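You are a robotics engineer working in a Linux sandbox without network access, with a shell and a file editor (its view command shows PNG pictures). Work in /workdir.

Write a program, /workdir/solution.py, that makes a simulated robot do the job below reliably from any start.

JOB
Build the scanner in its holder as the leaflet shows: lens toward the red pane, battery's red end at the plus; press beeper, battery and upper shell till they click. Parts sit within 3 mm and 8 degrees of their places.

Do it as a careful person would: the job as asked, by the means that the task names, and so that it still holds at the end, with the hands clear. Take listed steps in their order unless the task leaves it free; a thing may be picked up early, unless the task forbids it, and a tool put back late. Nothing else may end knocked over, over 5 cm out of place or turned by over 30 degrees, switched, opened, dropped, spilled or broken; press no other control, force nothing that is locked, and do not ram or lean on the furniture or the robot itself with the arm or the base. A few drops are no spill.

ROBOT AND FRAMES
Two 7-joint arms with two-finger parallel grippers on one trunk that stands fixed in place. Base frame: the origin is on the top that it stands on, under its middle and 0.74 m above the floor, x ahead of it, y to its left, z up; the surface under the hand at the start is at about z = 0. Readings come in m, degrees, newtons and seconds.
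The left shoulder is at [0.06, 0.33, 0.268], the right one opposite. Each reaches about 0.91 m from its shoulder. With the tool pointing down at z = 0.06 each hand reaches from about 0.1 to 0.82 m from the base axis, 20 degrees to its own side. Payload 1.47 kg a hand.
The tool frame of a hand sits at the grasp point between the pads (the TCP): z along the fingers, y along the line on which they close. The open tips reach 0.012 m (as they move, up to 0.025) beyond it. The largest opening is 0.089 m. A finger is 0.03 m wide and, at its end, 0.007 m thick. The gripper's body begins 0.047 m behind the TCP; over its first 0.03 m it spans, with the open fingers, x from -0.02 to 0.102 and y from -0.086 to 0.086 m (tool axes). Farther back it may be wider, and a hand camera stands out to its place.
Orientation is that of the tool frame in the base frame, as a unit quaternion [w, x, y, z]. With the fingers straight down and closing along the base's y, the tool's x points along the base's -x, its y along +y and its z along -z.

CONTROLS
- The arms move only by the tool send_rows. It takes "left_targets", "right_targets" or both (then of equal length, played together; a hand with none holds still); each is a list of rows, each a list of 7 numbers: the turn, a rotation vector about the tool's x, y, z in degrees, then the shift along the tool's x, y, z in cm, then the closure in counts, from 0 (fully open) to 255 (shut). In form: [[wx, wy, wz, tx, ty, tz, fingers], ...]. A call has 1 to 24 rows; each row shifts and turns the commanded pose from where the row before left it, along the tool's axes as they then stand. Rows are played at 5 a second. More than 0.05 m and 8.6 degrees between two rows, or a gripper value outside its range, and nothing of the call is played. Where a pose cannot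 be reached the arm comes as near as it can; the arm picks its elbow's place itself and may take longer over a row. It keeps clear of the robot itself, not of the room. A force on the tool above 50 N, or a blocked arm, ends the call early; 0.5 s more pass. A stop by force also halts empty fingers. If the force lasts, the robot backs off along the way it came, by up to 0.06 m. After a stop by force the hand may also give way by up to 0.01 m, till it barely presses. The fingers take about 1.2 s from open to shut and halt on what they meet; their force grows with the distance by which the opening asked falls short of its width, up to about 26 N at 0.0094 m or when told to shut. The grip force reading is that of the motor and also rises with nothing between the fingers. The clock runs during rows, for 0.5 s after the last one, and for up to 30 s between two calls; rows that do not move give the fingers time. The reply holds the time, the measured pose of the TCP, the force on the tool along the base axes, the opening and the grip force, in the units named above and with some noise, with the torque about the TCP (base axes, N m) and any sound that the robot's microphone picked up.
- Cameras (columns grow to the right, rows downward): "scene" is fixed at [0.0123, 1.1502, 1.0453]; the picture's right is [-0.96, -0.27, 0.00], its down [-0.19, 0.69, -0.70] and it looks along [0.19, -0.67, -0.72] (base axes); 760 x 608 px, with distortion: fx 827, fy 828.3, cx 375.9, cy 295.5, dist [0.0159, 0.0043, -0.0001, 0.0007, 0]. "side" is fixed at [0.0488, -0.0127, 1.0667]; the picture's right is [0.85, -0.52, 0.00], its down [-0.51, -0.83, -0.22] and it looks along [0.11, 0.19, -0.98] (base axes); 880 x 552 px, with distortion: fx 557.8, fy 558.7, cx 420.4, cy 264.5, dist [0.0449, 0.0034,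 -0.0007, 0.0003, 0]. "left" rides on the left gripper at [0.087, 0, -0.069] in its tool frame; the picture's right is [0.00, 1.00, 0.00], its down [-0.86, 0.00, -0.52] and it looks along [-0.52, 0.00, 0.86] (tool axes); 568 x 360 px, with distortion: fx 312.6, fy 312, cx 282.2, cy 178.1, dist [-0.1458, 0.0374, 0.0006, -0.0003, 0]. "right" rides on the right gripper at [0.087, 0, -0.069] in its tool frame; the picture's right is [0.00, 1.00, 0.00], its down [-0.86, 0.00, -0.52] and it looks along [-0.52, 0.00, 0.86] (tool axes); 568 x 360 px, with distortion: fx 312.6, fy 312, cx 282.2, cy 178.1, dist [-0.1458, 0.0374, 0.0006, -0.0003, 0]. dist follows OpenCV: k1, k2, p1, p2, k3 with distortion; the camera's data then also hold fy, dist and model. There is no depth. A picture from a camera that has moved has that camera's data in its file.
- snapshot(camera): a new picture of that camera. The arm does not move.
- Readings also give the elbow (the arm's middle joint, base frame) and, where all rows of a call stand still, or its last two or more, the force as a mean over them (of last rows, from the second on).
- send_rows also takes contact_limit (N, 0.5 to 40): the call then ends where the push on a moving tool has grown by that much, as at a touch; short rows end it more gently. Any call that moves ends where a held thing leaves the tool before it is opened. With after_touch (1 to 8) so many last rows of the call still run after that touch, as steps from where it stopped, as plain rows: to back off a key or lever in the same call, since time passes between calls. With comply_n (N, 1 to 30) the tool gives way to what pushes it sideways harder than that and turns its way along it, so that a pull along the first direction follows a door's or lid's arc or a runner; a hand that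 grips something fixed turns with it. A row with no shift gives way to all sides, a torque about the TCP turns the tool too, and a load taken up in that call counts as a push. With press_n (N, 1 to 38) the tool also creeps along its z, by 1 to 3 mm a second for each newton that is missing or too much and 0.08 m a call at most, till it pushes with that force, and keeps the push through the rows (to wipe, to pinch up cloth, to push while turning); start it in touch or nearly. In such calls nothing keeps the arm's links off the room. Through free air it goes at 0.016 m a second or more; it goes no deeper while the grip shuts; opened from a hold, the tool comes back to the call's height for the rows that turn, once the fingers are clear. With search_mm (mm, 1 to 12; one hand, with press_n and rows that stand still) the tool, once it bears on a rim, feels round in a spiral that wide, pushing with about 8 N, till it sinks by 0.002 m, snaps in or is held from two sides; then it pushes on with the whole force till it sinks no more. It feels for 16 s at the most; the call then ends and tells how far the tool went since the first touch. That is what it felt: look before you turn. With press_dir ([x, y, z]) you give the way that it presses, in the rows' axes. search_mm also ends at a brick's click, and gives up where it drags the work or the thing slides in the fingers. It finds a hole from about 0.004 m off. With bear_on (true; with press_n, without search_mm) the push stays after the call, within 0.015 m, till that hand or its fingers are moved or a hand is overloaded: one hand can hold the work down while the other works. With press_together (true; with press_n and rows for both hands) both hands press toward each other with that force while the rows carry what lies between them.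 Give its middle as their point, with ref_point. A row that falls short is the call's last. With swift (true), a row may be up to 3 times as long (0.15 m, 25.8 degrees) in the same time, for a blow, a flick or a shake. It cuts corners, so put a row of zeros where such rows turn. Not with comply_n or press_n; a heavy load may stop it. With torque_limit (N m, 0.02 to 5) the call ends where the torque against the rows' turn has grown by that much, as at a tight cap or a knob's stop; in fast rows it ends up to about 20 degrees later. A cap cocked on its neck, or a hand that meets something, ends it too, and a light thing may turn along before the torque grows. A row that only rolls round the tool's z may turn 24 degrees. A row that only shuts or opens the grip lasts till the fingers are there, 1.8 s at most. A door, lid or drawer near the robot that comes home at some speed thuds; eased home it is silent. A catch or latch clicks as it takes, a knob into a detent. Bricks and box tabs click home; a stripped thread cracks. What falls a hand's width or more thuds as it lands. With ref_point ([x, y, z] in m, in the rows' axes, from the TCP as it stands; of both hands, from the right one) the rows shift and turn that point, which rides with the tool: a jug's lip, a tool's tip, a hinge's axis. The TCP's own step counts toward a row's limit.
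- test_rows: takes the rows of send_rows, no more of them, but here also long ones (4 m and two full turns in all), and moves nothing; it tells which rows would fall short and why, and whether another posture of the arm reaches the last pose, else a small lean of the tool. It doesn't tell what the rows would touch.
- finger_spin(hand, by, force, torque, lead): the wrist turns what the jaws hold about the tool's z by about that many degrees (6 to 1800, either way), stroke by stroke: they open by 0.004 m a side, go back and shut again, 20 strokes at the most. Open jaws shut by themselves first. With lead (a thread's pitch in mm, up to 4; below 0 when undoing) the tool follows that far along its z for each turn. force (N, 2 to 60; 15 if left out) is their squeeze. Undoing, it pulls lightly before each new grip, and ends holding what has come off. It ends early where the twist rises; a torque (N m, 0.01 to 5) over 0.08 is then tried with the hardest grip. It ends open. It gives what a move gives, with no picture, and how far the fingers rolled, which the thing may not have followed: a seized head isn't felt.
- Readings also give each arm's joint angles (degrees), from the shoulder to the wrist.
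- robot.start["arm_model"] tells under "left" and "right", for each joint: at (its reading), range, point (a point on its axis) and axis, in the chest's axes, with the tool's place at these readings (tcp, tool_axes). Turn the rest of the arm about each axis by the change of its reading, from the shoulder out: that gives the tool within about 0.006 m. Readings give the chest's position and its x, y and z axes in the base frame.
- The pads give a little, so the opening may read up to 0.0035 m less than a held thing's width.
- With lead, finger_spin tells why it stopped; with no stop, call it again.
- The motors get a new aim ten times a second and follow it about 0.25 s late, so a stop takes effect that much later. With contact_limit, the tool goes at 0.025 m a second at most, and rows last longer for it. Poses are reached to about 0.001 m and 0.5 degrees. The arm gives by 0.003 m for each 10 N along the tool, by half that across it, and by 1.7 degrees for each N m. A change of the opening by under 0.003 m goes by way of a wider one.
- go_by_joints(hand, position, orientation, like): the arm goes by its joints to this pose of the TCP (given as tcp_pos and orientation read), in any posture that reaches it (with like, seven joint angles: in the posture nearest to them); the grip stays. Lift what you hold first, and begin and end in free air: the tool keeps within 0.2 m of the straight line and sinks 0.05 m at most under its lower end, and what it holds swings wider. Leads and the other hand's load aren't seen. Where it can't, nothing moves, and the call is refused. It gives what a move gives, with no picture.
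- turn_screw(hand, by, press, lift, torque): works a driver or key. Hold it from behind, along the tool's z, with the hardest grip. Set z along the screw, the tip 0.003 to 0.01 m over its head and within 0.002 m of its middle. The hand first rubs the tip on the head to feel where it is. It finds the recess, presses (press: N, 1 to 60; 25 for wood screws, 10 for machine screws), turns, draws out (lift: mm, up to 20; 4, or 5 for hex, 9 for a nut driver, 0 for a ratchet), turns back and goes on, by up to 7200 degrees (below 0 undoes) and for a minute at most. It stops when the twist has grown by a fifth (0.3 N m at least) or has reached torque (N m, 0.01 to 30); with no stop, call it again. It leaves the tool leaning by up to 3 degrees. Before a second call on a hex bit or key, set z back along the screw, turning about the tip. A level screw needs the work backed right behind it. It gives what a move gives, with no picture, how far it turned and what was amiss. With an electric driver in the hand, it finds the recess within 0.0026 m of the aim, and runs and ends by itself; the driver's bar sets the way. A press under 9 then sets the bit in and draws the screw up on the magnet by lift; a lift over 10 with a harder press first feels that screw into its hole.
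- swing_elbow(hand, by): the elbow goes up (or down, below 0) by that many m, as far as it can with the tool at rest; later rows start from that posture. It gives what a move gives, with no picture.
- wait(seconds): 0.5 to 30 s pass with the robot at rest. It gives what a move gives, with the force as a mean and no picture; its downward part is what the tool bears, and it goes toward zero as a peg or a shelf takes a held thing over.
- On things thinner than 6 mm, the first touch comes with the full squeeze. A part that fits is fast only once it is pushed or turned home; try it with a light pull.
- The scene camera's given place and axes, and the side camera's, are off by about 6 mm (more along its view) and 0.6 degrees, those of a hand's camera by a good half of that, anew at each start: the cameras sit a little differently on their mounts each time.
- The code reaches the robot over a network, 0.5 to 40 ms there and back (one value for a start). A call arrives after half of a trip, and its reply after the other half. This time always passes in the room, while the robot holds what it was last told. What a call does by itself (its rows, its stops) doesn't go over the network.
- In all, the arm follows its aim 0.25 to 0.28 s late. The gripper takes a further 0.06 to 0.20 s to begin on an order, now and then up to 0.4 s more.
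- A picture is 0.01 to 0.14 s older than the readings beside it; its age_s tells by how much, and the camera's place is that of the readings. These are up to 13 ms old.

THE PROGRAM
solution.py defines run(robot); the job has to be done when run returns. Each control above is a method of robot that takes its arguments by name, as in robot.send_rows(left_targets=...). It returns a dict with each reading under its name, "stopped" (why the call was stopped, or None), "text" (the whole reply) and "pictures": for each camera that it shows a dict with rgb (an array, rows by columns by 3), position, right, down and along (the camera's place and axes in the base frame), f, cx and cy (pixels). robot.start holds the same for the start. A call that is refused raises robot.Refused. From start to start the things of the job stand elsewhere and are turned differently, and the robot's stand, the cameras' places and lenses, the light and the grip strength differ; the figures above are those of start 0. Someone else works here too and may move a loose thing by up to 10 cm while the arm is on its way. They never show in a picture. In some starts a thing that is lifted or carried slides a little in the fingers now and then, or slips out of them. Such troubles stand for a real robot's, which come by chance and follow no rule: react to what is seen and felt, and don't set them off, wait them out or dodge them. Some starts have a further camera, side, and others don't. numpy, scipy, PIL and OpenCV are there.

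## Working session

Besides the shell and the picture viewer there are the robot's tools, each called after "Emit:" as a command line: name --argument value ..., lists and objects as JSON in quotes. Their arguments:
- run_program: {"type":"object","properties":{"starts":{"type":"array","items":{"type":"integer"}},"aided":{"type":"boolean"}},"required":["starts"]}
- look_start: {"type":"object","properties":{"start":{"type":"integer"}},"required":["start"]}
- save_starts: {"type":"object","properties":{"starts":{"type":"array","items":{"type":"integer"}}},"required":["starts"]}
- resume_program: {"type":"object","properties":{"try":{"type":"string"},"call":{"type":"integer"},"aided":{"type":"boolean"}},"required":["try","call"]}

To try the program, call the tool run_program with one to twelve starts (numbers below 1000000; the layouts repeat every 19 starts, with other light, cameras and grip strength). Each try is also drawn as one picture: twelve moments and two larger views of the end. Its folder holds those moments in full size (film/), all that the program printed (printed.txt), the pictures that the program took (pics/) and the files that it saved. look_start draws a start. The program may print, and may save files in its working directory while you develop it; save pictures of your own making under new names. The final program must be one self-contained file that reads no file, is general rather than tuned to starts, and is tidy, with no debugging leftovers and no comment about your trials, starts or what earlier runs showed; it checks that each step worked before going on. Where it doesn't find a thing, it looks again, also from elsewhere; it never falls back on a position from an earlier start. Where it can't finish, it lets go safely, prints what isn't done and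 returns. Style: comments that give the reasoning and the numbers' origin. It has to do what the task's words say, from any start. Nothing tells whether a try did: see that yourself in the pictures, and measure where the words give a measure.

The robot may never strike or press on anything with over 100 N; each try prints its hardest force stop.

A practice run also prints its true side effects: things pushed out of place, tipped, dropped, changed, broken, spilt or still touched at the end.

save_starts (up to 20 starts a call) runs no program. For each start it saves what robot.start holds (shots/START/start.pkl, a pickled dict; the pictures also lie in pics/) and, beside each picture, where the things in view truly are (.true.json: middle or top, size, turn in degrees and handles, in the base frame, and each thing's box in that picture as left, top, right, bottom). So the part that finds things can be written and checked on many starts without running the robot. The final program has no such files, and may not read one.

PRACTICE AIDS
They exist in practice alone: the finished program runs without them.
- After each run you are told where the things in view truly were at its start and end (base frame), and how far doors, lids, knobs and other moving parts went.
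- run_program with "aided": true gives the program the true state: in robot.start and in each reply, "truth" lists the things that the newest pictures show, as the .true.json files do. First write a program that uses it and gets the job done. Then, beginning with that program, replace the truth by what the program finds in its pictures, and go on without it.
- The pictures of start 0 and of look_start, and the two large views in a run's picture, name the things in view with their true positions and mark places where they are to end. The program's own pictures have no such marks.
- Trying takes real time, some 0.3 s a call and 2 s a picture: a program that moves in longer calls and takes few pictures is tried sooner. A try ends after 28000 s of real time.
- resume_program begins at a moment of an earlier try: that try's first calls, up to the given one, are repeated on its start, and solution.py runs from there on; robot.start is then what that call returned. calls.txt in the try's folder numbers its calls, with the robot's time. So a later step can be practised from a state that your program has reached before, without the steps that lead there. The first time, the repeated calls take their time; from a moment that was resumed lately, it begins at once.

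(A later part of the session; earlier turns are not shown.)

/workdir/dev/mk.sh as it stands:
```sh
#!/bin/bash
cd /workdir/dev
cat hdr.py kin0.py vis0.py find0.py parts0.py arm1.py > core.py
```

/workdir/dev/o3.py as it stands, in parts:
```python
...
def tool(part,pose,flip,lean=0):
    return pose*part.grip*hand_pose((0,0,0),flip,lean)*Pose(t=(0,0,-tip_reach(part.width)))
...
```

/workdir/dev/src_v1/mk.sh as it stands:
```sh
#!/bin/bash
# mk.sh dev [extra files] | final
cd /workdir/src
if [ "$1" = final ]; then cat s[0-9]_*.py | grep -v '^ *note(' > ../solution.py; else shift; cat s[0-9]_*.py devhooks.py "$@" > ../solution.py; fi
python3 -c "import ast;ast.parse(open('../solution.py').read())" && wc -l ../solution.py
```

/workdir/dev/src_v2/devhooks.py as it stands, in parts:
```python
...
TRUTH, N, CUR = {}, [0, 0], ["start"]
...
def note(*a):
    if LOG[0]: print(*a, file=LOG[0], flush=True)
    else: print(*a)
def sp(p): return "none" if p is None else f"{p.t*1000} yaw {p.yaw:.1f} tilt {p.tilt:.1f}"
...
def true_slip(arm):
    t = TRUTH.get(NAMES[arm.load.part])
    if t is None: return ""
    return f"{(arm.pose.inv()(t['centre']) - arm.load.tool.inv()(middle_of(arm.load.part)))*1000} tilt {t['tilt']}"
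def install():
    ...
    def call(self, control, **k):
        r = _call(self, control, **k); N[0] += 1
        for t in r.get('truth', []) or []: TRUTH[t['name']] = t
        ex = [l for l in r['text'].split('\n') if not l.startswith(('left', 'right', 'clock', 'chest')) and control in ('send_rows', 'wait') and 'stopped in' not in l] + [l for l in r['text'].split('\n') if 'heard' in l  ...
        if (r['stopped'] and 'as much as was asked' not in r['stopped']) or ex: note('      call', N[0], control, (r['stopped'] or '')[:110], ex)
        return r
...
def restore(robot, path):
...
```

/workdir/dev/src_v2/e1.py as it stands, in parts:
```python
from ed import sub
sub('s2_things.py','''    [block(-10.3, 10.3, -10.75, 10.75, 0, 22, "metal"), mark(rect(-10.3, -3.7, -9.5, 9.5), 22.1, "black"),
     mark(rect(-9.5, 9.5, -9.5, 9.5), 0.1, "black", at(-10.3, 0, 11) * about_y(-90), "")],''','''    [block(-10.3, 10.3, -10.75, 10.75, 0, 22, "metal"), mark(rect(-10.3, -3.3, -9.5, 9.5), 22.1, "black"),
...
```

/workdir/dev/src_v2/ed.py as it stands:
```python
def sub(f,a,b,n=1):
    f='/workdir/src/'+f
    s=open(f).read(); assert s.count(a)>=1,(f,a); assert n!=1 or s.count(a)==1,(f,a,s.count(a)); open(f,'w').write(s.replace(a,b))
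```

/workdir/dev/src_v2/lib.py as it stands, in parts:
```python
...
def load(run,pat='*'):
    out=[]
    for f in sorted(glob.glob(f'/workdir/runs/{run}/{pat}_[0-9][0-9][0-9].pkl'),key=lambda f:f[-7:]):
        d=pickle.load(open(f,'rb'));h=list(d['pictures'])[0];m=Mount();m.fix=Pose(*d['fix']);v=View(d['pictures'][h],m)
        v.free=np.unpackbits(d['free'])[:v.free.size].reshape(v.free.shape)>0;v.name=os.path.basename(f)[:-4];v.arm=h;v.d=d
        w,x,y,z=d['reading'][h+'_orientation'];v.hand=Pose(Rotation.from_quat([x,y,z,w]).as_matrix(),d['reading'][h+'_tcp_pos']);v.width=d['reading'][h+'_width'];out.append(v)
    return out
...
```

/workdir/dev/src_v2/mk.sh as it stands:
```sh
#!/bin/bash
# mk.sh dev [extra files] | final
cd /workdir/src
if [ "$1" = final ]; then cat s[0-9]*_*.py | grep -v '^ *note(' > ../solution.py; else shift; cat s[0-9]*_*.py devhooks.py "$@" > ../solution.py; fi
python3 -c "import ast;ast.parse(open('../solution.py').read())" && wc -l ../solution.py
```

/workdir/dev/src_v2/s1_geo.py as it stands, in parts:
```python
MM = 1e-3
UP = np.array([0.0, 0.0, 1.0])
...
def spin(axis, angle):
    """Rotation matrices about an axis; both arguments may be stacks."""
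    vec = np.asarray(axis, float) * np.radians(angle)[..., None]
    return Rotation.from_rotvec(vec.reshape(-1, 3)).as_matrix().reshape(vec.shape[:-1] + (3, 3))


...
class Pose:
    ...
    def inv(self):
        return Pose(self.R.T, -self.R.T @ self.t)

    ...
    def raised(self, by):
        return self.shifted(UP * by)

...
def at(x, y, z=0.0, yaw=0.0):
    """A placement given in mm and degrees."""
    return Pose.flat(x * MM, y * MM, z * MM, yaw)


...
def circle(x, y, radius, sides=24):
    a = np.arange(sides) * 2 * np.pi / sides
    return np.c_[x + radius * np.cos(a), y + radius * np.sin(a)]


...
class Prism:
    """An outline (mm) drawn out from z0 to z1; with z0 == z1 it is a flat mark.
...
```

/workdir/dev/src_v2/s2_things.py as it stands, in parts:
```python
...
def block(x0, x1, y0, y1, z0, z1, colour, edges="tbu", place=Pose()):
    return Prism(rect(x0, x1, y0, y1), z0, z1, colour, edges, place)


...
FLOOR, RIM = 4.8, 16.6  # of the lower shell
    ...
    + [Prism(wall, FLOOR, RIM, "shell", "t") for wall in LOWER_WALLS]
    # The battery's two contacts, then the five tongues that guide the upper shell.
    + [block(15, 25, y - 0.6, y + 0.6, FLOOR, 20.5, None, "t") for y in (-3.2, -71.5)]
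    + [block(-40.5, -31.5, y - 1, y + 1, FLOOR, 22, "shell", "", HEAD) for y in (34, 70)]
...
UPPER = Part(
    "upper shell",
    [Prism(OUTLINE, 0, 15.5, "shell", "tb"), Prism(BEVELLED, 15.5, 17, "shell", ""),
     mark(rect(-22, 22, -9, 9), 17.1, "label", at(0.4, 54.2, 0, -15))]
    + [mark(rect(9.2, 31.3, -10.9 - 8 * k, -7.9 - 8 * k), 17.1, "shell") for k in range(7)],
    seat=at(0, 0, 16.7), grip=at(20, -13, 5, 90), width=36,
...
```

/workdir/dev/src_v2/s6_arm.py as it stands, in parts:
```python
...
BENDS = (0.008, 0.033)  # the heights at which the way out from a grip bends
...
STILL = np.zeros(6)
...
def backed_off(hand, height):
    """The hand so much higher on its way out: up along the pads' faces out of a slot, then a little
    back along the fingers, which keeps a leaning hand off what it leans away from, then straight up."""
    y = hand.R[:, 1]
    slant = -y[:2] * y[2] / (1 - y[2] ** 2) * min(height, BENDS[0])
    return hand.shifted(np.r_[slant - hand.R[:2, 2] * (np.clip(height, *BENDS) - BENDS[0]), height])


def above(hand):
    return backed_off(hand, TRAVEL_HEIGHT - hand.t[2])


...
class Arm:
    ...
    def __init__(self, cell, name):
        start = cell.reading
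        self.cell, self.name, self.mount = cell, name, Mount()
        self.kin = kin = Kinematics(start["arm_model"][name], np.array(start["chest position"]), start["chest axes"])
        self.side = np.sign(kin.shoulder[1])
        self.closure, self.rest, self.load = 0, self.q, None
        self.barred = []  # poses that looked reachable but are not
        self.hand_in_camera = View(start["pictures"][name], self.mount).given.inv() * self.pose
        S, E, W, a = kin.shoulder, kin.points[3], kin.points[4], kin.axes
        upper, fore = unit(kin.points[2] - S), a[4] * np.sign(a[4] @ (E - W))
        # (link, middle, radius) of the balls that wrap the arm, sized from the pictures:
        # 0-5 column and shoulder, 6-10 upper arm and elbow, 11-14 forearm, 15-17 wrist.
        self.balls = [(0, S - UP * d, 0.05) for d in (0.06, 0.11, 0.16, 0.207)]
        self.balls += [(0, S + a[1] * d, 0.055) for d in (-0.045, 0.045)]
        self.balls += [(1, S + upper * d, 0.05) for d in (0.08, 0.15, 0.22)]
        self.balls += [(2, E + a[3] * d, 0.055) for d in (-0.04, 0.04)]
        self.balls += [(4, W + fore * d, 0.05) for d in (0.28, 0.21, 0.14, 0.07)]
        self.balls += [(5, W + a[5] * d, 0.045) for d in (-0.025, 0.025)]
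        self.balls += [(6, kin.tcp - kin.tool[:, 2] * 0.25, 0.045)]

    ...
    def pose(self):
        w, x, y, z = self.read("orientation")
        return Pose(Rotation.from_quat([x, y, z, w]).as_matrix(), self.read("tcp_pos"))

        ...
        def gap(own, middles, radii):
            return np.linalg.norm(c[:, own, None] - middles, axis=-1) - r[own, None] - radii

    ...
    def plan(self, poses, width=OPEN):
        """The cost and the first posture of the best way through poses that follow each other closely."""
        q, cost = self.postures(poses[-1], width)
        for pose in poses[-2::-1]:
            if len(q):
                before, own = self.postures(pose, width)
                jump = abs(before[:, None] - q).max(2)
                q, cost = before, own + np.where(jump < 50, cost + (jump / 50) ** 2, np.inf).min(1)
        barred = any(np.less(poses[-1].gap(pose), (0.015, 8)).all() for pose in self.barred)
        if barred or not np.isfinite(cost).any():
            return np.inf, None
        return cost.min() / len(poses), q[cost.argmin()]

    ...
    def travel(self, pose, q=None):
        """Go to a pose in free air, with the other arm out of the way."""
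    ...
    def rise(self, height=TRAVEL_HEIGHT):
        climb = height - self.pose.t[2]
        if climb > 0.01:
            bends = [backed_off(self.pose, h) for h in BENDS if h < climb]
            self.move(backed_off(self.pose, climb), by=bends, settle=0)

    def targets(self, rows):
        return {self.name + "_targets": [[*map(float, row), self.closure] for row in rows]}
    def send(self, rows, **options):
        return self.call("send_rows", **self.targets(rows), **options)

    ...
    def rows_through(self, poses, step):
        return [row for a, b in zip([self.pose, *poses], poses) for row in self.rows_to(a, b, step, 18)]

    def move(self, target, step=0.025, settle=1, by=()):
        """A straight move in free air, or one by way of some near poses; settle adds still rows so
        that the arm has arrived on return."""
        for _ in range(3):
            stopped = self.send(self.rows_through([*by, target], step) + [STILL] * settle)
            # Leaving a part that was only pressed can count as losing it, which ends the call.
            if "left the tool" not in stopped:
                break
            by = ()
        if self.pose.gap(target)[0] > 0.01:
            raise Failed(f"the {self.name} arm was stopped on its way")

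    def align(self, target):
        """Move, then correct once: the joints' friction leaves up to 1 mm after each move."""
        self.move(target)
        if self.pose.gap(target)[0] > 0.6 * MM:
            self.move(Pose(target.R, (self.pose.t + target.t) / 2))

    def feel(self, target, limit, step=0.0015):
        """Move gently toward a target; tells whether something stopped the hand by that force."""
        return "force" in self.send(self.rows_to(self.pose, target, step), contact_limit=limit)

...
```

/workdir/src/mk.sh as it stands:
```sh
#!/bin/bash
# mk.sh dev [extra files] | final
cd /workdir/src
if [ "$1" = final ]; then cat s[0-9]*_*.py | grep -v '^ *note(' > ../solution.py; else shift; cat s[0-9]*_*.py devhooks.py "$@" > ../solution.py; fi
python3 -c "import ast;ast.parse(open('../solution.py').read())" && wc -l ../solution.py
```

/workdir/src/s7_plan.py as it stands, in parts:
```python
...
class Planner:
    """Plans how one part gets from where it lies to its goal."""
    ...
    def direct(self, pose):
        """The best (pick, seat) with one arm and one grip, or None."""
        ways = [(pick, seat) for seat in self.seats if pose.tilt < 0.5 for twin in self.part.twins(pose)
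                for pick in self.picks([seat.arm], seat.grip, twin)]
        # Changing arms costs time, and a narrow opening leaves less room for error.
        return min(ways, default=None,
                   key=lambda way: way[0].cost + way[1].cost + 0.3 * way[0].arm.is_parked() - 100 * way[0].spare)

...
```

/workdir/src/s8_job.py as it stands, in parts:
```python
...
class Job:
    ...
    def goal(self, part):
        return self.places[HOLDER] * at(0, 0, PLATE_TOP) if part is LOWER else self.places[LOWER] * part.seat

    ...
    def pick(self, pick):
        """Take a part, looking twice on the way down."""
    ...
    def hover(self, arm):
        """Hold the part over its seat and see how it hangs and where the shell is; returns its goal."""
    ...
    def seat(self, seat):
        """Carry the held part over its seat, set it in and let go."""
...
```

View /tmp/a.png

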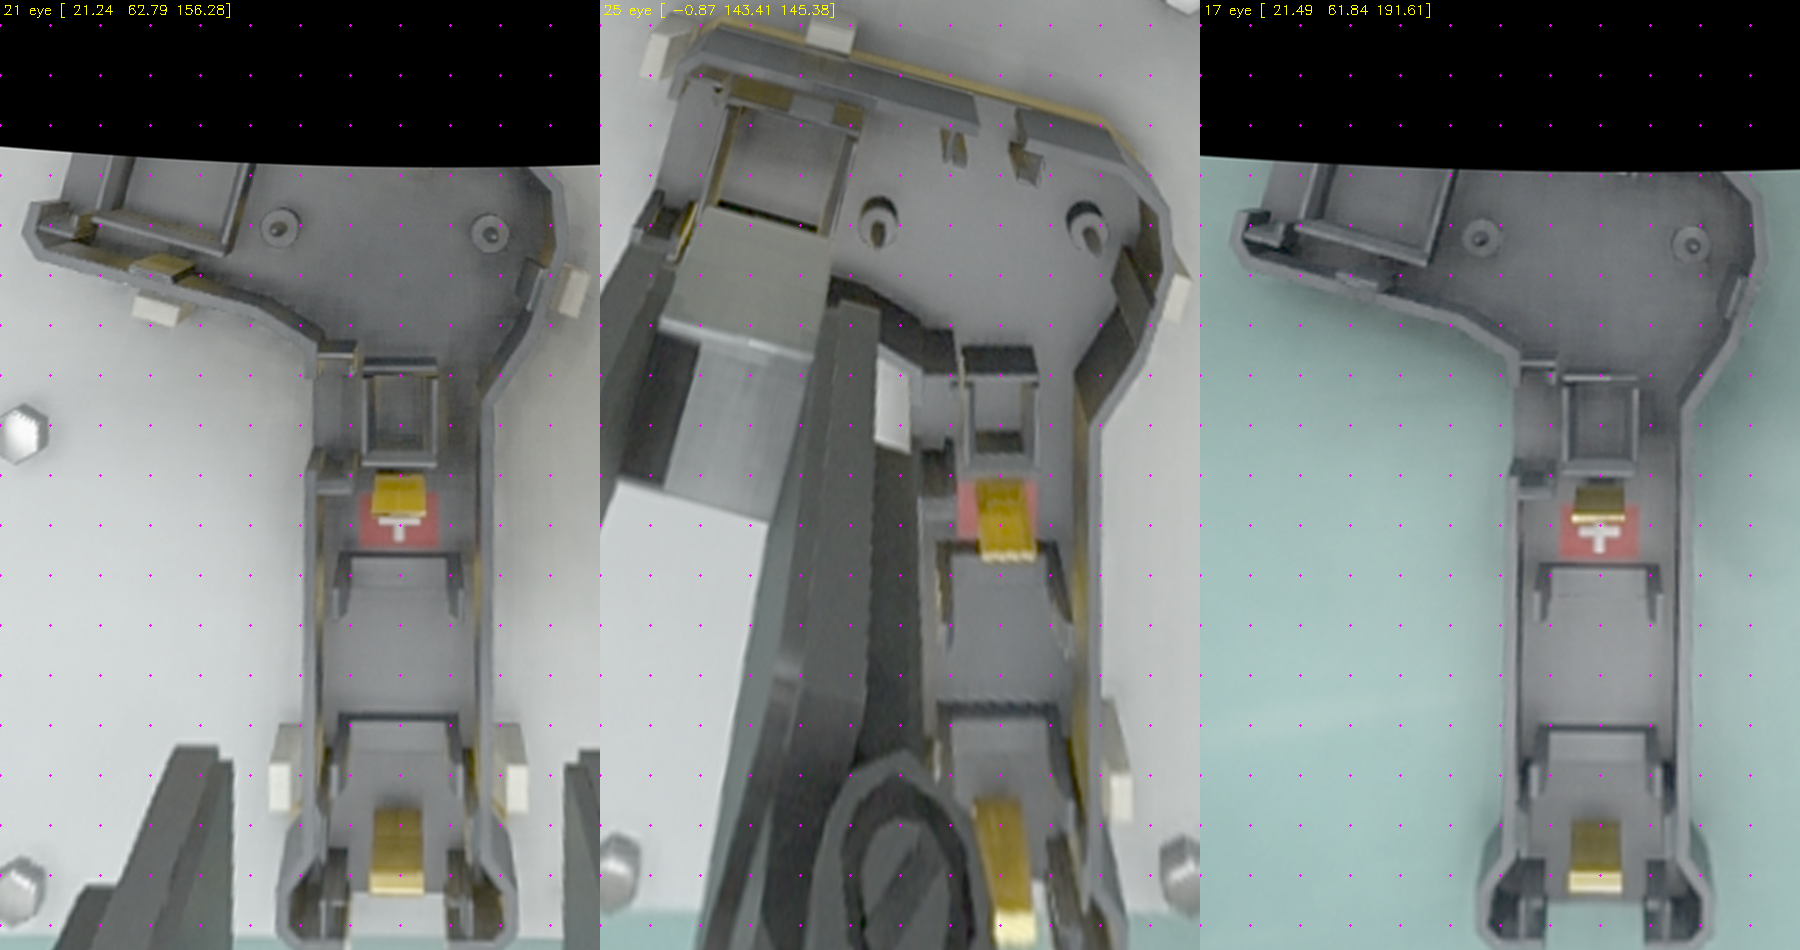

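```bash
cd /workdir/src; cat > /tmp/e.py <<'EOF'
from ed import sub
sub('s2_things.py', """    # The battery's two contacts, then the five tongues that guide the upper shell.
""", """    # The board's posts, the battery's clips and contacts, then the five tongues that guide the upper shell.
    + [Prism(circle(x, y, radius, 8), FLOOR, top, "shell", "")
       for x, y in ((-4.3, 49.2), (38, 48)) for radius, top in ((3.7, 8.7), (1.2, 13))]
    + [block(x - 1.5, x + 1.5, y - 4, y + 4, FLOOR, 19, "shell", "") for x in (9, 31) for y in (-20, -53)]
""")
sub('s6_arm.py', "(0.015, 8)).all() for pose in self.barred)", "(0.005, 8)).all() for pose in self.barred)")
sub('s6_arm.py', "self.barred = []  # poses that looked reachable but are not", "self.barred = []  # poses that looked good but were out of reach or gave no hold")
sub('s6_arm.py', """        climb = height - self.pose.t[2]
        if climb > 0.01:
            bends = [backed_off(self.pose, h) for h in BENDS if h < climb]
            self.move(backed_off(self.pose, climb), by=bends, settle=0)
""", """        climb = height - self.pose.t[2]
        if climb > 0.01:
            bends = [backed_off(self.pose, h) for h in BENDS if h < climb]
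            # At the end of the arm's range, a good half of the height will do.
            self.move(backed_off(self.pose, climb), by=bends, settle=0, short_by=0.4 * height)
""")
sub('s6_arm.py', "def move(self, target, step=0.025, settle=1, by=()):", "def move(self, target, step=0.025, settle=1, by=(), short_by=0.01):")
sub('s6_arm.py', """            by = ()
        if self.pose.gap(target)[0] > 0.01:""", """            by = ()
        if self.pose.gap(target)[0] > short_by:""")
EOF
python3 - < /tmp/e.py; grep -n "=====" ../runs/025_start3[345]/log.txt | grep upper; sed -n '/===== upper/,$p' ../runs/025_start33/log.txt | cut -c1-170; grep -n "" ../runs/025_start33/calls.txt | sed -n '325,350p' | cut -c1-150; ls ../runs/025_start33/*.pk
```

```text
../runs/025_start33/log.txt:245:===== upper shell call 317 clock 456.0 cpu 59
../runs/025_start35/log.txt:286:===== upper shell call 381 clock 527.1 cpu 40
===== upper shell call 317 clock 456.0 cpu 59
   direct left 0.1 0.7 spare 0.016
      pic 74 call 319
      track 0.67/0.77 [324.08 411.99  -0.  ] yaw 79.1 tilt 0.0 | 0.67/0.77 [324.09 412.01  -0.  ] yaw 79.2 tilt 0.0
   confirm 0.77 <err [-0.   -1.19 -0.45] yaw 0.1 tilt 0>
      pic 75 call 322
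      track 0.68/0.70 [323.98 411.92  -0.  ] yaw 79.1 tilt 0.0 | 0.68/0.69 [324.02 411.99  -0.  ] yaw 79.2 tilt 0.0
   confirm 0.70 <err [-0.11 -1.27 -0.45] yaw 0.1 tilt 0>
   both <err [-0.07 -1.25 -0.45] yaw 0.1 tilt 0>
   shut 36.0 of 36.0 [-0.06  0.18 -0.46]
      pic 76 call 327
   baseline 0.71 [-0.27  0.   -0.57] yaw -0.0 tilt 0.1
      pic 77 call 331
   hold 0.75 slide 0.1 width 36.0 true [-0.53 -0.45  0.48] tilt 0
   shell 0.65 [0.38 0.06 0.  ] yaw -0.2 tilt 0.0
   probe 0 aim [0. 0.] at [ 1.95 -0.66] heights [11.31] clicks 2
   probe 1 aim [0. 0.] at [-0.46  0.37] heights [10.81] clicks 2
   probe 2 aim [ 0.4 -0.4] at [-0.65 -0.09] heights [11.18] clicks 2
      pic 78 call 338
   hold 0.78 slide -0.1 width 36.0 true [-0.81 -0.22  1.62] tilt 3
   shell 0.85 [0.26 0.58 0.  ] yaw 0.0 tilt 0.0
   probe 3 aim [ 0.6 -0.2] at [ 0.44 -0.09] heights [14.22] clicks 2
   probe 4 aim [ 0. -1.] at [ 0.48 -0.32] heights [14.83] clicks 2
   probe 5 aim [0.6 1. ] at [-0.39 -0.5 ] heights [14.25] clicks 2
      call 345 send_rows stopped in row 6 (left hand): the force on the tool changed by as much as was asked; the commanded pose now li ['heard: snap']
   probe 6 aim [0.6 1. ] at [0.23 0.59] heights [5.26 2.5 ] clicks 3
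   press 10 [ 1.04 -0.1   1.37] clicks 3
   press 10 [0.63 1.2  1.07] clicks 3
   press 10 [ 0.52 -0.77  1.17] clicks 3
   press 10 [-0.57 -0.04  1.17] clicks 3
      pic 79 call 365
   inspect [(0.84, -2.1), (0.45, 2.3), (0.48, 3.8), (0.48, 9.3)] true <err [-0.63  0.47 -1.52] yaw 0.1 tilt 0>
The scanner is built.
END clock cpu 61
325:325 440.3 s send_rows
326:326 441.8 s send_rows
327:327 441.8 s snapshot
328:328 443.3 s send_rows
329:329 445.2 s go_by_joints
330:330 445.2 s test_rows
331:331 446.3 s send_rows
332:332 446.3 s snapshot
333:333 447.4 s send_rows
334:334 448.3 s send_rows
335:335 450.9 s send_rows
336:336 452.7 s send_rows
337:337 453.8 s send_rows
338:338 454.9 s send_rows
339:339 456.0 s send_rows
340:340 456.0 s snapshot
341:341 459.3 s go_by_joints
342:342 459.3 s snapshot
343:343 461.2 s send_rows
344:344 461.2 s test_rows
345:345 462.7 s send_rows
346:346 462.8 s snapshot
347:347 464.2 s send_rows
348:348 465.1 s send_rows
349:349 466.8 s send_rows
350:350 468.1 s send_rows
../runs/025_start33/state116.pk
../runs/025_start33/state140.pk
../runs/025_start33/state162.pk
../runs/025_start33/state207.pk
../runs/025_start33/state231.pk
../runs/025_start33/state265.pk
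../runs/025_start33/state292.pk
../runs/025_start33/state317.pk
../runs/025_start33/state49.pk
../runs/025_start33/state72.pk
../runs/025_start33/state94.pk
```

```bash
cd /workdir/src; cat > x3.py <<'EOF'

def rel():
    u, l = TRUTH['upper scanner shell'], TRUTH['lower scanner shell']
    d = spin(UP, -l['yaw']) @ (np.array(u['centre']) - l['centre'])
    return f"true {d * 1000} yaw {u['yaw'] - l['yaw']:.2f} tilt {u['tilt']}"
def run(robot):
    install(); job = restore(robot, '/workdir/runs/025_start33/state317.pk'); CUR[0] = 'lid'
    part = UPPER; pl = Planner(job.cell, part, job.goal(part)); pick, seat = pl.direct(job.places[part]); job.pick(pick)
    arm = seat.arm; arm.travel(above(seat.pose * seat.grip.tool), seat.q); goal = job.hover(arm); grip = arm.load
    def off(): return (goal.inv() * arm.pose * grip.tool.inv())
    note({k: v for k, v in TRUTH['upper scanner shell'].items()}); note({k: v for k, v in TRUTH['lower scanner shell'].items()})
    for j, y in enumerate((-2, -1, 0, 1, 2)):
        for x in (-2, -1, 0, 1, 2)[::(-1) ** j]:
            over = goal * at(x, y, 15) * grip.tool
            arm.move(arm.pose.raised(0.016 - off().t[2]), settle=0); arm.align(over); a = off().t * 1000
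            hit = arm.feel(over.raised(-0.0085), 1.5, step=0.0008); r = job.cell.call('wait', seconds=0.5); F, T = goal.R.T @ r[arm.name + '_wrist_force'], goal.R.T @ r[arm.name + '_torque']
            job.cell.call('snapshot', camera=arm.name)
            note(f"aim {x} {y} hover {a} hit {hit} at {off().t * 1000} yaw {off().yaw:.2f} F {F} T {T} {rel()}")
EOF
./mk.sh dev x3.py
```

```text
2031 ../solution.py
```

Emit:
resume_program --try "025_start33" --call 339 --aided true

```text
start 33: the program ran to its end; ended at 598 s after 160 calls; force stops 0; side effects: shell upper is still touched; picture: runs/028_start33/film.png
truly, at the start (base frame, m): lower scanner shell middle [0.28, 0.234, 0.011], turned -98.0 degrees; red scanner pane middle [0.34, -0.172, 0.02], turned -69.0 degrees; green lamp lens middle [0.382, -0.156, 0.02], turned -69.0 degrees; charging contact plate middle [0.424, -0.139, 0.02], turned -69.0 degrees; scan engine middle [0.234, -0.079, 0.011], turned -102.0 degrees; green circuit board middle [0.095, -0.087, 0.009], turned 79.0 degrees; white trigger switch middle [0.271, -0.403, 0.011], turned -18.0 degrees; orange trigger middle [0.466, 0.041, 0.011], turned 111.0 degrees; black beeper middle [0.168, -0.251, 0.008], turned -27.0 degrees; blue battery middle [0.402, -0.206, 0.017], turned -69.0 degrees; upper scanner shell middle [0.324, 0.413, 0.009], turned 79.0 degrees; leaflet middle [0.608, 0.075, 0.133], turned -92.0 degrees; small parts rack middle [0.391, -0.179, 0.008], turned -69.0 degrees
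truly, at the end (base frame, m): lower scanner shell middle [0.306, 0.05, 0.023], turned -90.0 degrees; red scanner pane middle [0.372, 0.092, 0.029], turned -15.0 degrees; green lamp lens middle [0.374, 0.032, 0.029], turned -105.0 degrees; charging contact plate middle [0.224, 0.031, 0.029], turned -90.0 degrees; scan engine middle [0.366, 0.074, 0.028], turned -105.0 degrees; green circuit board middle [0.356, 0.033, 0.03], turned -105.0 degrees; white trigger switch middle [0.319, 0.03, 0.028], turned -90.0 degrees; orange trigger middle [0.319, 0.05, 0.028], turned -90.0 degrees; black beeper middle [0.351, 0.025, 0.03], turned 17.0 degrees; blue battery middle [0.269, 0.03, 0.029], turned -90.0 degrees; upper scanner shell middle [0.308, 0.048, 0.047], turned -90.0 degrees; small parts rack middle [0.391, -0.178, 0.008], turned -69.0 degrees; leaflet middle [0.608, 0.075, 0.133], turned -92.0 degrees
```

```bash
cd /workdir; grep -v "pic\|track" runs/028_start33/log.txt | sed 's/  */ /g' | cut -c1-260
```

```text
 confirm 0.78 <err [ 0.05 -1.38 -0.45] yaw 0.2 tilt 0>
 confirm 0.70 <err [-0.28 -1.63 -0.45] yaw 0.1 tilt 0>
 both <err [-0.11 -1.52 -0.45] yaw 0.2 tilt 0>
 shut 36.1 of 36.0 [ 0.4 -0.27 0.14]
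 baseline 0.71 [-0.25 0. -0.58] yaw -0.0 tilt 0.0
 hold 0.74 slide 0.1 width 36.1 true [-0.83 0.2 0.31] tilt 0
 shell 0.83 [0.06 0.55 0. ] yaw 0.0 tilt 0.0
{'name': 'upper scanner shell', 'centre': [0.307, 0.05, 0.051], 'size': [0.104, 0.175, 0.017], 'yaw': -90.0, 'tilt': 0, 'foot_top_z': [0.042, 0.06]}
{'name': 'lower scanner shell', 'centre': [0.306, 0.05, 0.023], 'size': [0.104, 0.175, 0.022], 'yaw': -90.0, 'tilt': 0, 'foot_top_z': [0.012, 0.034]}
aim -2 -2 hover [-1.62 -2.09 15.22] hit True at [-0.66 -2.51 12.03] yaw 0.05 F [ 0.5 -0.1 0.6] T [0.1 0.02 0.01] true [-0. -3. 25.] yaw 0.00 tilt 0
aim -1 -2 hover [-2.01 -1.09 15.02] hit True at [-0.89 -1.87 12.34] yaw -0.41 F [-0. -0.4 -0.1] T [-0.01 0.01 0.01] true [-0. -2. 26.] yaw 0.00 tilt 0
aim 0 -2 hover [-0.14 -1.64 15.52] hit True at [ 0.56 -2.12 11.58] yaw 0.17 F [0.1 0.2 0.9] T [ 0.09 0.01 -0.03] true [ 1. -2. 25.] yaw 0.00 tilt 0
aim 1 -2 hover [ 1.17 -2.42 15.42] hit True at [ 1.31 -2.32 13.16] yaw -0.41 F [ 0.3 -1. 0.2] T [0.05 0.03 0.01] true [ 2. -3. 24.] yaw 0.00 tilt 2
aim 2 -2 hover [ 1.64 -2.14 15.21] hit True at [ 1.24 -2.54 12.71] yaw 0.05 F [-0.3 -0.1 0.6] T [ 0.01 -0.01 0.01] true [ 2. -3. 24.] yaw 0.00 tilt 2
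aim 2 -1 hover [ 1.44 -1.18 14.7 ] hit True at [ 1.94 -0.92 13.52] yaw 0.17 F [0.1 0.2 0.3] T [0. 0.02 0.04] true [ 2. -1. 24.] yaw 0.00 tilt 1
aim 1 -1 hover [ 0.41 -1.06 15.19] hit True at [ 0.52 -0.9 13.32] yaw -0.41 F [ 0.1 0.4 -0.6] T [ 0.01 -0.05 0.01] true [ 1. -1. 24.] yaw 0.00 tilt 2
aim 0 -1 hover [ 0.54 -0.98 15.1 ] hit True at [ 0.24 -1.18 13.4 ] yaw 0.17 F [-0.7 -0.1 0.1] T [ 0.02 0.01 -0.03] true [ 1. -2. 24.] yaw 0.00 tilt 1
aim -1 -1 hover [-1.04 -0.03 14.28] hit True at [-0.88 -0.43 12.78] yaw 0.17 F [ 0.6 -0.6 0.8] T [-0.01 -0.01 0.03] true [-0. -1. 24.] yaw 0.00 tilt 2
aim -2 -1 hover [-2.66 -1.19 15.28] hit True at [-1.58 -0.43 12.78] yaw 0.17 F [-0.4 0. 1.4] T [ 0.03 -0. -0.05] true [-1. -1. 24.] yaw 0.00 tilt 2
aim -2 0 hover [-1.6 -0.59 15.2 ] hit True at [-1.46 0.73 12.76] yaw -0.41 F [-0.7 -0.4 -0.5] T [0.04 0.01 0.02] true [-1. 0. 24.] yaw 0.00 tilt 1
aim -1 0 hover [-0.76 0.75 14.25] hit True at [-0.36 -0.45 13.55] yaw 0.17 F [-0.4 0.1 -0.4] T [ 0. 0. -0.04] true [-0. -1. 24.] yaw 0.00 tilt 2
aim 0 0 hover [-0.29 -0.13 15.34] hit True at [ 0.51 0.12 13.56] yaw -0.29 F [ 0.9 -0.2 -0.3] T [-0.02 0.02 0.01] true [ 1. -0. 24.] yaw 0.00 tilt 2
aim 1 0 hover [ 0.66 0.1 15.1 ] hit True at [ 0.42 -0.38 13.38] yaw 0.17 F [-0.3 -0.4 0.1] T [0.02 0.03 0.03] true [ 1. -1. 24.] yaw 0.00 tilt 1
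aim 2 0 hover [ 1.62 -0.18 14.88] hit True at [ 2.26 -0.58 13.42] yaw 0.17 F [ 0.2 0.3 -0.8] T [-0.01 0.01 0.01] true [ 3. -1. 24.] yaw 0.00 tilt 1
aim 2 1 hover [ 2.11 0.96 14.26] hit True at [ 1.81 1.84 13.51] yaw 0.17 F [ 0.2 0.4 -0.1] T [-0.01 0.09 0.02] true [ 2. 2. 24.] yaw 0.00 tilt 2
aim 1 1 hover [ 0.67 1.56 14.6 ] hit True at [ 0.67 0.72 13.42] yaw 0.05 F [0.3 0.2 0.2] T [ 0.01 -0.02 -0.01] true [ 1. -0. 24.] yaw 0.00 tilt 1
aim 0 1 hover [ 0.28 1.62 14.8 ] hit True at [ 0.21 1.86 13.5 ] yaw -0.52 F [ 0.1 0.1 -0.2] T [ 0.02 -0. 0.01] true [ 1. 1. 24.] yaw 0.00 tilt 1
aim -1 1 hover [-1.19 0.65 15.32] hit False at [-0.22 0.87 7.41] yaw -0.18 F [-0.6 -0.1 -0.3] T [ 0.02 -0. 0. ] true [ 0. 0. 18.] yaw 0.00 tilt 2
aim -2 1 hover [-2.14 1.17 14.88] hit True at [-1.42 1.07 6.24] yaw 0.17 F [ 0.4 -0.6 -0.8] T [-0.03 -0.02 0.01] true [-1. 0. 17.] yaw 0.00 tilt 2
aim -2 2 hover [-2.45 1.63 15.13] hit True at [-1.98 2.19 13.53] yaw 0.28 F [ 0.1 0.3 -0.1] T [ 0.04 0.02 -0.01] true [-2. 2. 24.] yaw 0.00 tilt 2
aim -1 2 hover [-0.71 2.97 15.21] hit True at [ 0. 1.93 13.45] yaw 0.28 F [-0.5 0.5 0.9] T [-0. -0.01 0. ] true [ 0. 2. 24.] yaw 0.00 tilt 1
aim 0 2 hover [-0.62 1.51 15.01] hit True at [-0.42 1.71 13.61] yaw 0.28 F [ 0.4 -0. -0.1] T [-0.03 0.03 -0.04] true [ 0. 1. 24.] yaw 0.00 tilt 2
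aim 1 2 hover [ 1.02 2.5 15.01] hit True at [ 1.74 2.5 13.53] yaw -0.29 F [0.5 0.6 0.6] T [-0.04 0.03 -0.01] true [ 2. 2. 24.] yaw 0.00 tilt 2
aim 2 2 hover [ 1.5 2.4 15.39] hit True at [ 2.1 2.5 13.39] yaw -0.29 F [ 0.4 -0.2 1.3] T [ 0.01 -0.03 0.01] true [ 2. 2. 24.] yaw 0.00 tilt 2
```

```bash
cd /workdir/src; cat > x3.py <<'EOF'

def rel():
    u, l = TRUTH['upper scanner shell'], TRUTH['lower scanner shell']
    d = spin(UP, -l['yaw']) @ (np.array(u['centre']) - l['centre'])
    return f"true {d * 1000} yaw {u['yaw'] - l['yaw']:.2f} tilt {u['tilt']}"
def run(robot):
    install(); job = restore(robot, '/workdir/runs/025_start33/state317.pk'); CUR[0] = 'lid'; rng = np.random.default_rng(1)
    part = UPPER; pl = Planner(job.cell, part, job.goal(part)); pick, seat = pl.direct(job.places[part]); job.pick(pick)
    arm = seat.arm; arm.travel(above(seat.pose * seat.grip.tool), seat.q); goal = job.hover(arm); grip = arm.load
    def off(): return (goal.inv() * arm.pose * grip.tool.inv())
    def tell(s):
        r = job.cell.reading; F, T = goal.R.T @ r[arm.name + '_wrist_force'], goal.R.T @ r[arm.name + '_torque']; c = r['clock']
        job.cell.call('snapshot', camera=arm.name)
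        note(f"  {s} t {c} at {off().t * 1000} yaw {off().yaw:.2f} F {F} T {T} {rel()}")
    for trial in range(10):
        start = at(*rng.normal(size=2) * 0.9, 0, rng.normal() * 0.3); note('trial', trial, sp(start))
        arm.move(arm.pose.raised(0.022 - off().t[2]), step=0.005, settle=0); over = goal * start.raised(0.017) * grip.tool; arm.align(over)
        arm.feel(over.raised(-0.011), 2, step=0.0015); tell('landed')
        for k in range(4):
            if off().t[2] < 0.007: break
            if trial % 3 == 0:
                s = arm.send([STILL] * 2, press_n=5, search_mm=3); note('   ', job.cell.reading['text'][:300].replace('\n', '|'))
            else:
                t = np.arange(1, 25) / 24; base = (goal * start).raised(off().t[2]); ph = rng.uniform(0, 6.28)
                r = (1.5 + 0.5 * k) * np.sin(np.pi * t) ** 0.7
                poses = [base * at(r[i] * np.cos(8 * np.pi * t[i] + ph), r[i] * np.sin(8 * np.pi * t[i] + ph), 0, 0.5 * np.sin(6 * np.pi * t[i])) * grip.tool for i in range(24)]
                arm.send(arm.rows_through(poses, 0.01), press_n=3 if trial % 3 == 1 else 5)
            tell(f'wiggle {k}')
        if job.cell.clicks: break
EOF
./mk.sh dev x3.py
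```

```text
2042 ../solution.py
```

Emit:
resume_program --try "025_start33" --call 339 --aided true

```text
start 33: the program ran to its end; ended at 492 s after 25 calls; force stops 0; side effects: shell upper is still touched; picture: runs/029_start33/film.png
truly, at the start (base frame, m): lower scanner shell middle [0.28, 0.234, 0.011], turned -98.0 degrees; red scanner pane middle [0.34, -0.172, 0.02], turned -69.0 degrees; green lamp lens middle [0.382, -0.156, 0.02], turned -69.0 degrees; charging contact plate middle [0.424, -0.139, 0.02], turned -69.0 degrees; scan engine middle [0.234, -0.079, 0.011], turned -102.0 degrees; green circuit board middle [0.095, -0.087, 0.009], turned 79.0 degrees; white trigger switch middle [0.271, -0.403, 0.011], turned -18.0 degrees; orange trigger middle [0.466, 0.041, 0.011], turned 111.0 degrees; black beeper middle [0.168, -0.251, 0.008], turned -27.0 degrees; blue battery middle [0.402, -0.206, 0.017], turned -69.0 degrees; upper scanner shell middle [0.324, 0.413, 0.009], turned 79.0 degrees; leaflet middle [0.608, 0.075, 0.133], turned -92.0 degrees; small parts rack middle [0.391, -0.179, 0.008], turned -69.0 degrees
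truly, at the end (base frame, m): lower scanner shell middle [0.305, 0.05, 0.023], turned -90.0 degrees; charging contact plate middle [0.222, 0.03, 0.029], turned -89.0 degrees; orange trigger middle [0.317, 0.05, 0.028], turned -90.0 degrees; upper scanner shell middle [0.305, 0.05, 0.038], turned -90.0 degrees; small parts rack middle [0.391, -0.178, 0.008], turned -69.0 degrees; leaflet middle [0.608, 0.075, 0.133], turned -92.0 degrees
```

```bash
cd /workdir; grep -v "pic\|track" runs/029_start33/log.txt | sed 's/  */ /g' | cut -c1-260; tail -5 runs/029_start33/printed.txt
```

```text
 confirm 0.76 <err [ 0.2 -0.81 -0.45] yaw 0.2 tilt 0>
 confirm 0.71 <err [-0.21 -1.51 -0.45] yaw 0.1 tilt 0>
 both <err [ 0.08 -1.04 -0.45] yaw 0.4 tilt 0>
 shut 36.1 of 36.0 [-0.83 -0.41 -0.76]
 baseline 0.70 [-0.28 0. -0.39] yaw 0.0 tilt 0.2
 hold 0.77 slide 0.2 width 36.1 true [-0.15 -0.53 -0.07] tilt 0
 shell 0.91 [0.1 0.63 0. ] yaw 0.1 tilt 0.0
trial 0 [0.31 0.74 0. ] yaw 0.1 tilt 0.0
 landed t 481.2 at [ 0.55 1. 11.81] yaw 0.03 F [-0.7 -0.1 0.2] T [-0.01 0. -0.01] true [ 1. 1. 25.] yaw 0.00 tilt 0
 call 340 send_rows stopped in row 2 (left hand): it sank and bears again, or is held from two sides; the commanded pose is now th ['the left tool went since the first touch: [-0.0019, 0.0018, -0.0108]', 'heard: snap']
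 clock: 492.2|left_tcp_pos: [0.2923, 0.0305, 0.0577]|left_orientation: [0.003, 0.004, 1.0, -0.001]|left_wrist_force: [-0.2, -0.6, 1.0]|left_mean force: [0.05, 0.05, 4.13]|left_torque: [-0.03, -0.05, 0.05]|left_width: 0.0361|left_finger_force: 22.4|left_joint a
 wiggle 0 t 492.2 at [-0.87 -0.56 0.85] yaw -0.66 F [ 0.6 -0.2 1. ] T [ 0.05 -0.03 0.05] true [ 0. 0. 15.] yaw 0.00 tilt 0
```

```bash
cd /workdir/src; sed -i 's/if trial % 3 == 0:/if trial == 11:/; s/for trial in range(10)/for trial in range(12)/; s/press_n=3 if trial % 3 == 1 else 5/press_n=2 if trial % 2 == 1 else 3/' x3.py; ./mk.sh dev x3.py
```

```text
2042 ../solution.py
```

Emit:
resume_program --try "025_start33" --call 339 --aided true

```text
start 33: the program ran to its end; ended at 531 s after 54 calls; force stops 0; side effects: shell upper is still touched; picture: runs/030_start33/film.png
truly, at the start (base frame, m): lower scanner shell middle [0.28, 0.234, 0.011], turned -98.0 degrees; red scanner pane middle [0.34, -0.172, 0.02], turned -69.0 degrees; green lamp lens middle [0.382, -0.156, 0.02], turned -69.0 degrees; charging contact plate middle [0.424, -0.139, 0.02], turned -69.0 degrees; scan engine middle [0.234, -0.079, 0.011], turned -102.0 degrees; green circuit board middle [0.095, -0.087, 0.009], turned 79.0 degrees; white trigger switch middle [0.271, -0.403, 0.011], turned -18.0 degrees; orange trigger middle [0.466, 0.041, 0.011], turned 111.0 degrees; black beeper middle [0.168, -0.251, 0.008], turned -27.0 degrees; blue battery middle [0.402, -0.206, 0.017], turned -69.0 degrees; upper scanner shell middle [0.324, 0.413, 0.009], turned 79.0 degrees; leaflet middle [0.608, 0.075, 0.133], turned -92.0 degrees; small parts rack middle [0.391, -0.179, 0.008], turned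 -69.0 degrees
truly, at the end (base frame, m): lower scanner shell middle [0.305, 0.05, 0.024], turned -90.0 degrees; charging contact plate middle [0.222, 0.03, 0.029], turned -90.0 degrees; orange trigger middle [0.317, 0.049, 0.029], turned -90.0 degrees; upper scanner shell middle [0.305, 0.05, 0.039], turned -90.0 degrees; small parts rack middle [0.391, -0.178, 0.008], turned -69.0 degrees; leaflet middle [0.608, 0.075, 0.133], turned -92.0 degrees
```

```bash
cd /workdir; grep -v "pic\|track" runs/030_start33/log.txt | sed 's/  */ /g' | cut -c1-200; tail -3 runs/030_start33/printed.txt
```

```text
 confirm 0.78 <err [ 0.1 -1.29 -0.45] yaw 0.2 tilt 0>
 confirm 0.72 <err [-0.21 -1.42 -0.45] yaw 0.1 tilt 0>
 both <err [-0.07 -1.38 -0.45] yaw 0.1 tilt 0>
 shut 36.0 of 36.0 [ 0.35 -1.4 0.94]
 baseline 0.70 [-0.3 0. -0.49] yaw 0.1 tilt 0.1
 hold 0.51 slide 1.0 width 36.0 true [-0.69 -0.16 2.89] tilt 4
 shell 0.84 [0.01 0.36 0. ] yaw 0.1 tilt 0.0
trial 0 [0.31 0.74 0. ] yaw 0.1 tilt 0.0
 landed t 480.9 at [ 0.8 0.62 12.95] yaw 0.26 F [-0.7 0. 1.9] T [ 0.22 0.14 -0.02] true [ 1. -0. 25.] yaw 0.00 tilt 2
 wiggle 0 t 486.2 at [ 0.49 -0.02 3.96] yaw 0.15 F [-1. 0. 2.8] T [ 0.1 -0.03 0.02] true [ 1. -0. 16.] yaw 0.00 tilt 1
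trial 1 [0.81 0.4 0. ] yaw -0.2 tilt 0.0
 landed t 490.1 at [ 0.67 0.35 11.76] yaw 0.03 F [ 0.5 -0.2 1. ] T [-0.05 0.01 0.03] true [ 1. 1. 24.] yaw 0.00 tilt 2
 wiggle 0 t 495.4 at [0.89 0.82 7.84] yaw -0.20 F [ 0.09 -1.7 -0.2 ] T [-0.01 0.03 0.03] true [ 1. 1. 20.] yaw 0.00 tilt 1
 wiggle 1 t 500.8 at [0.78 0.56 4.27] yaw -0.43 F [-1. -1.4 1.4] T [0. 0.01 0. ] true [ 1. -0. 17.] yaw 0.00 tilt 2
trial 2 [0.26 0.03 0. ] yaw 0.2 tilt 0.0
 landed t 505.7 at [ 0.04 -0.3 11.84] yaw 0.15 F [0. 0.5 0.3] T [ 0. 0.04 -0.03] true [-0. -1. 24.] yaw 0.00 tilt 2
 wiggle 0 t 511.0 at [0.47 0.04 3.68] yaw 0.03 F [-0.6 -0.9 4.3] T [ 0.08 -0.02 0.01] true [ 1. -0. 16.] yaw 0.00 tilt 2
trial 3 [-0.15 -0.43 0. ] yaw 0.2 tilt 0.0
 landed t 515.8 at [-0.52 -0.58 11.13] yaw 0.15 F [ 0.6 -0. -0.6] T [-0.01 -0.02 0.03] true [ 0. 0. 24.] yaw 0.00 tilt 2
 wiggle 0 t 521.1 at [-0.09 -0.2 3.5 ] yaw -0.20 F [ 0.5 -0.1 2.4] T [ 0.05 -0.02 0.03] true [-0. -1. 16.] yaw 0.00 tilt 1
trial 4 [-0.26 -0.7 0. ] yaw -0.1 tilt 0.0
 landed t 525.7 at [ 0.4 -0.08 12.22] yaw -0.20 F [0.3 0.4 0.3] T [ 0.04 -0. 0.01] true [ 1. 1. 25.] yaw 0.00 tilt 2
 call 369 send_rows ['heard: snap']
 wiggle 0 t 531.1 at [ 0.14 -0.52 2.92] yaw -0.08 F [0. 0.8 2.6] T [ 0.12 -0.11 -0.01] true [ 0. 0. 15.] yaw 0.00 tilt 1
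```

```bash
cd /workdir/src; cat > x4.py <<'EOF'

_insert = Job.insert; RNG = np.random.default_rng(3)
def insert(self, arm):
    grip, part = arm.load, arm.load.part; clicks = self.cell.clicks
    for trial in range(6 if not len(part.press) else 1):
        goal = self.hover(arm); method = (trial + int(self.cell.reading['clock'] * 10 if len(part.press) else 0)) % 2
        def off(): return (goal.inv() * arm.pose * grip.tool.inv()).t
        a = RNG.uniform(0, 6.28); start = goal * at(1.5 * np.cos(a), 1.5 * np.sin(a), 0, RNG.normal() * 0.3)
        arm.align(start.raised(0.015) * grip.tool); arm.feel(start.raised(-MM) * grip.tool, 3); hs = [off()[2]]; txt = ''; t0 = self.cell.reading['clock']; at0 = off()
        for k in range(3):
            if hs[-1] < part.low + MM or self.cell.clicks > clicks: break
            if method == 0:
                txt += arm.send([STILL] * 2, press_n=8, search_mm=3)[30:70] + ';'
            else:
                t = np.arange(1, 25) / 24; base = start.raised(off()[2]); ph = RNG.uniform(0, 6.28)
                r = (1.8 + 0.5 * k) * np.sin(np.pi * t) ** 0.7
                poses = [base * at(r[i] * np.cos(8 * np.pi * t[i] + ph), r[i] * np.sin(8 * np.pi * t[i] + ph), 0, 0.5 * np.sin(6 * np.pi * t[i])) * grip.tool for i in range(24)]
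                arm.send(arm.rows_through(poses, 0.01), press_n=3.5)
            hs.append(off()[2])
        F = self.cell.reading[arm.name + '_wrist_force']; t1 = self.cell.reading['clock']
        self.cell.call('snapshot', camera=arm.name)
        note(f"TRIAL {part.name[:8]} {'AB'[method]} from {at0[:2] * 1000} to {off()[:2] * 1000} h {np.array(hs) * 1000} t {t1 - t0:.0f} F {F} true {true_slip(arm)} clicks {self.cell.clicks - clicks} {txt}")
        if self.cell.clicks > clicks: return self.clicked.add(part)
        arm.move(arm.pose.raised(0.02), step=0.005)
    return _insert(self, arm)
Job.insert = insert
EOF
./mk.sh dev x4.py
```

```text
2039 ../solution.py
```

Emit:
run_program --starts '[19,20]' --aided true

```text
start 19: the program ran to its end; ended at 1323 s after 908 calls; force stops 0; side effects: none; picture: runs/031_start19/film.png
truly, at the start (base frame, m): lower scanner shell middle [0.179, 0.474, 0.011], turned -6.0 degrees; red scanner pane middle [0.254, 0.106, 0.02], turned -85.0 degrees; green lamp lens middle [0.299, 0.11, 0.02], turned -85.0 degrees; charging contact plate middle [0.344, 0.114, 0.02], turned -85.0 degrees; scan engine middle [0.403, -0.186, 0.011], turned -64.0 degrees; green circuit board middle [0.33, -0.046, 0.009], turned 67.0 degrees; white trigger switch middle [0.188, -0.071, 0.011], turned -83.0 degrees; orange trigger middle [0.409, -0.081, 0.011], turned 68.0 degrees; black beeper middle [0.513, -0.032, 0.008], turned -32.0 degrees; blue battery middle [0.304, 0.057, 0.017], turned -85.0 degrees; upper scanner shell middle [0.437, 0.561, 0.009], turned -122.0 degrees; leaflet middle [0.559, 0.218, 0.133], turned -85.0 degrees; small parts rack middle [0.301, 0.085, 0.008], turned -85.0 degrees
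truly, at the end (base frame, m): lower scanner shell middle [0.44, 0.102, 0.011], turned 156.0 degrees; red scanner pane middle [0.484, -0.323, 0.002], turned -125.0 degrees; green lamp lens middle [0.388, 0.067, 0.013], turned -172.0 degrees; charging contact plate middle [0.341, 0.114, 0.02], turned -85.0 degrees; scan engine middle [0.369, 0.185, 0.023], turned -47.0 degrees; green circuit board middle [0.378, 0.031, 0.015], turned 143.0 degrees; white trigger switch middle [0.37, 0.006, 0.007], turned -171.0 degrees; orange trigger middle [0.435, 0.091, 0.016], turned 156.0 degrees; black beeper middle [0.373, 0.038, 0.018], turned -155.0 degrees; blue battery middle [0.436, 0.145, 0.017], turned 155.0 degrees; upper scanner shell middle [0.437, 0.561, 0.009], turned -122.0 degrees
Trying again: the right arm was stopped on its way.
Trying again: the battery slipped out of the fingers.
Trying again: the battery slipped out of the fingers.
Trying again: the fingers did not get a proper hold of the battery.
Trying again: the fingers did not get a proper hold of the battery.
Trying again: the fingers did not get a proper hold of the battery.
Trying again: the fingers landed on something beside the battery.
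Trying again: the fingers landed on something beside the battery.
Trying again: the fingers did not get a proper hold of the battery.
Trying again: the fingers did not get a proper hold of the battery.
Trying again: the fingers did not get a proper hold of the battery.
Trying again: the fingers did not get a proper hold of the battery.
Stopped: too many attempts went wrong.
Not fitted: battery, contact plate, upper shell.
END clock cpu 100

start 20: the program ran to its end; ended at 1361 s after 938 calls; force stops 0; side effects: none; picture: runs/031_start20/film.png
truly, at the start (base frame, m): lower scanner shell middle [0.195, 0.182, 0.011], turned -99.0 degrees; red scanner pane middle [0.228, -0.128, 0.02], turned -106.0 degrees; green lamp lens middle [0.272, -0.14, 0.02], turned -106.0 degrees; charging contact plate middle [0.315, -0.153, 0.02], turned -106.0 degrees; scan engine middle [0.153, -0.252, 0.011], turned 157.0 degrees; green circuit board middle [0.327, -0.055, 0.009], turned 161.0 degrees; white trigger switch middle [0.335, -0.279, 0.011], turned 9.0 degrees; orange trigger middle [0.226, -0.285, 0.011], turned -145.0 degrees; black beeper middle [0.175, 0.047, 0.008], turned 37.0 degrees; blue battery middle [0.257, -0.192, 0.017], turned -106.0 degrees; upper scanner shell middle [0.292, 0.48, 0.009], turned -151.0 degrees; leaflet middle [0.563, 0.023, 0.133], turned -77.0 degrees; small parts rack middle [0.265, -0.164, 0.008], turned -106.0 degrees
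truly, at the end (base frame, m): lower scanner shell middle [0.306, 0.05, 0.023], turned -90.0 degrees; red scanner pane middle [0.371, 0.093, 0.029], turned -15.0 degrees; green lamp lens middle [0.374, 0.031, 0.029], turned 75.0 degrees; charging contact plate middle [0.223, 0.03, 0.029], turned 90.0 degrees; scan engine middle [0.366, 0.074, 0.028], turned -105.0 degrees; green circuit board middle [0.356, 0.032, 0.03], turned -105.0 degrees; white trigger switch middle [0.319, 0.03, 0.028], turned -90.0 degrees; orange trigger middle [0.319, 0.049, 0.028], turned -90.0 degrees; black beeper middle [0.351, 0.024, 0.03], turned 104.0 degrees; blue battery middle [0.269, 0.03, 0.029], turned -90.0 degrees; upper scanner shell middle [0.306, 0.05, 0.038], turned -90.0 degrees; small parts rack middle [0.265, -0.163, 0.008], turned -106.0 degrees
Trying again: the upper shell slipped out of the fingers.
The scanner is built.
END clock cpu 82
```

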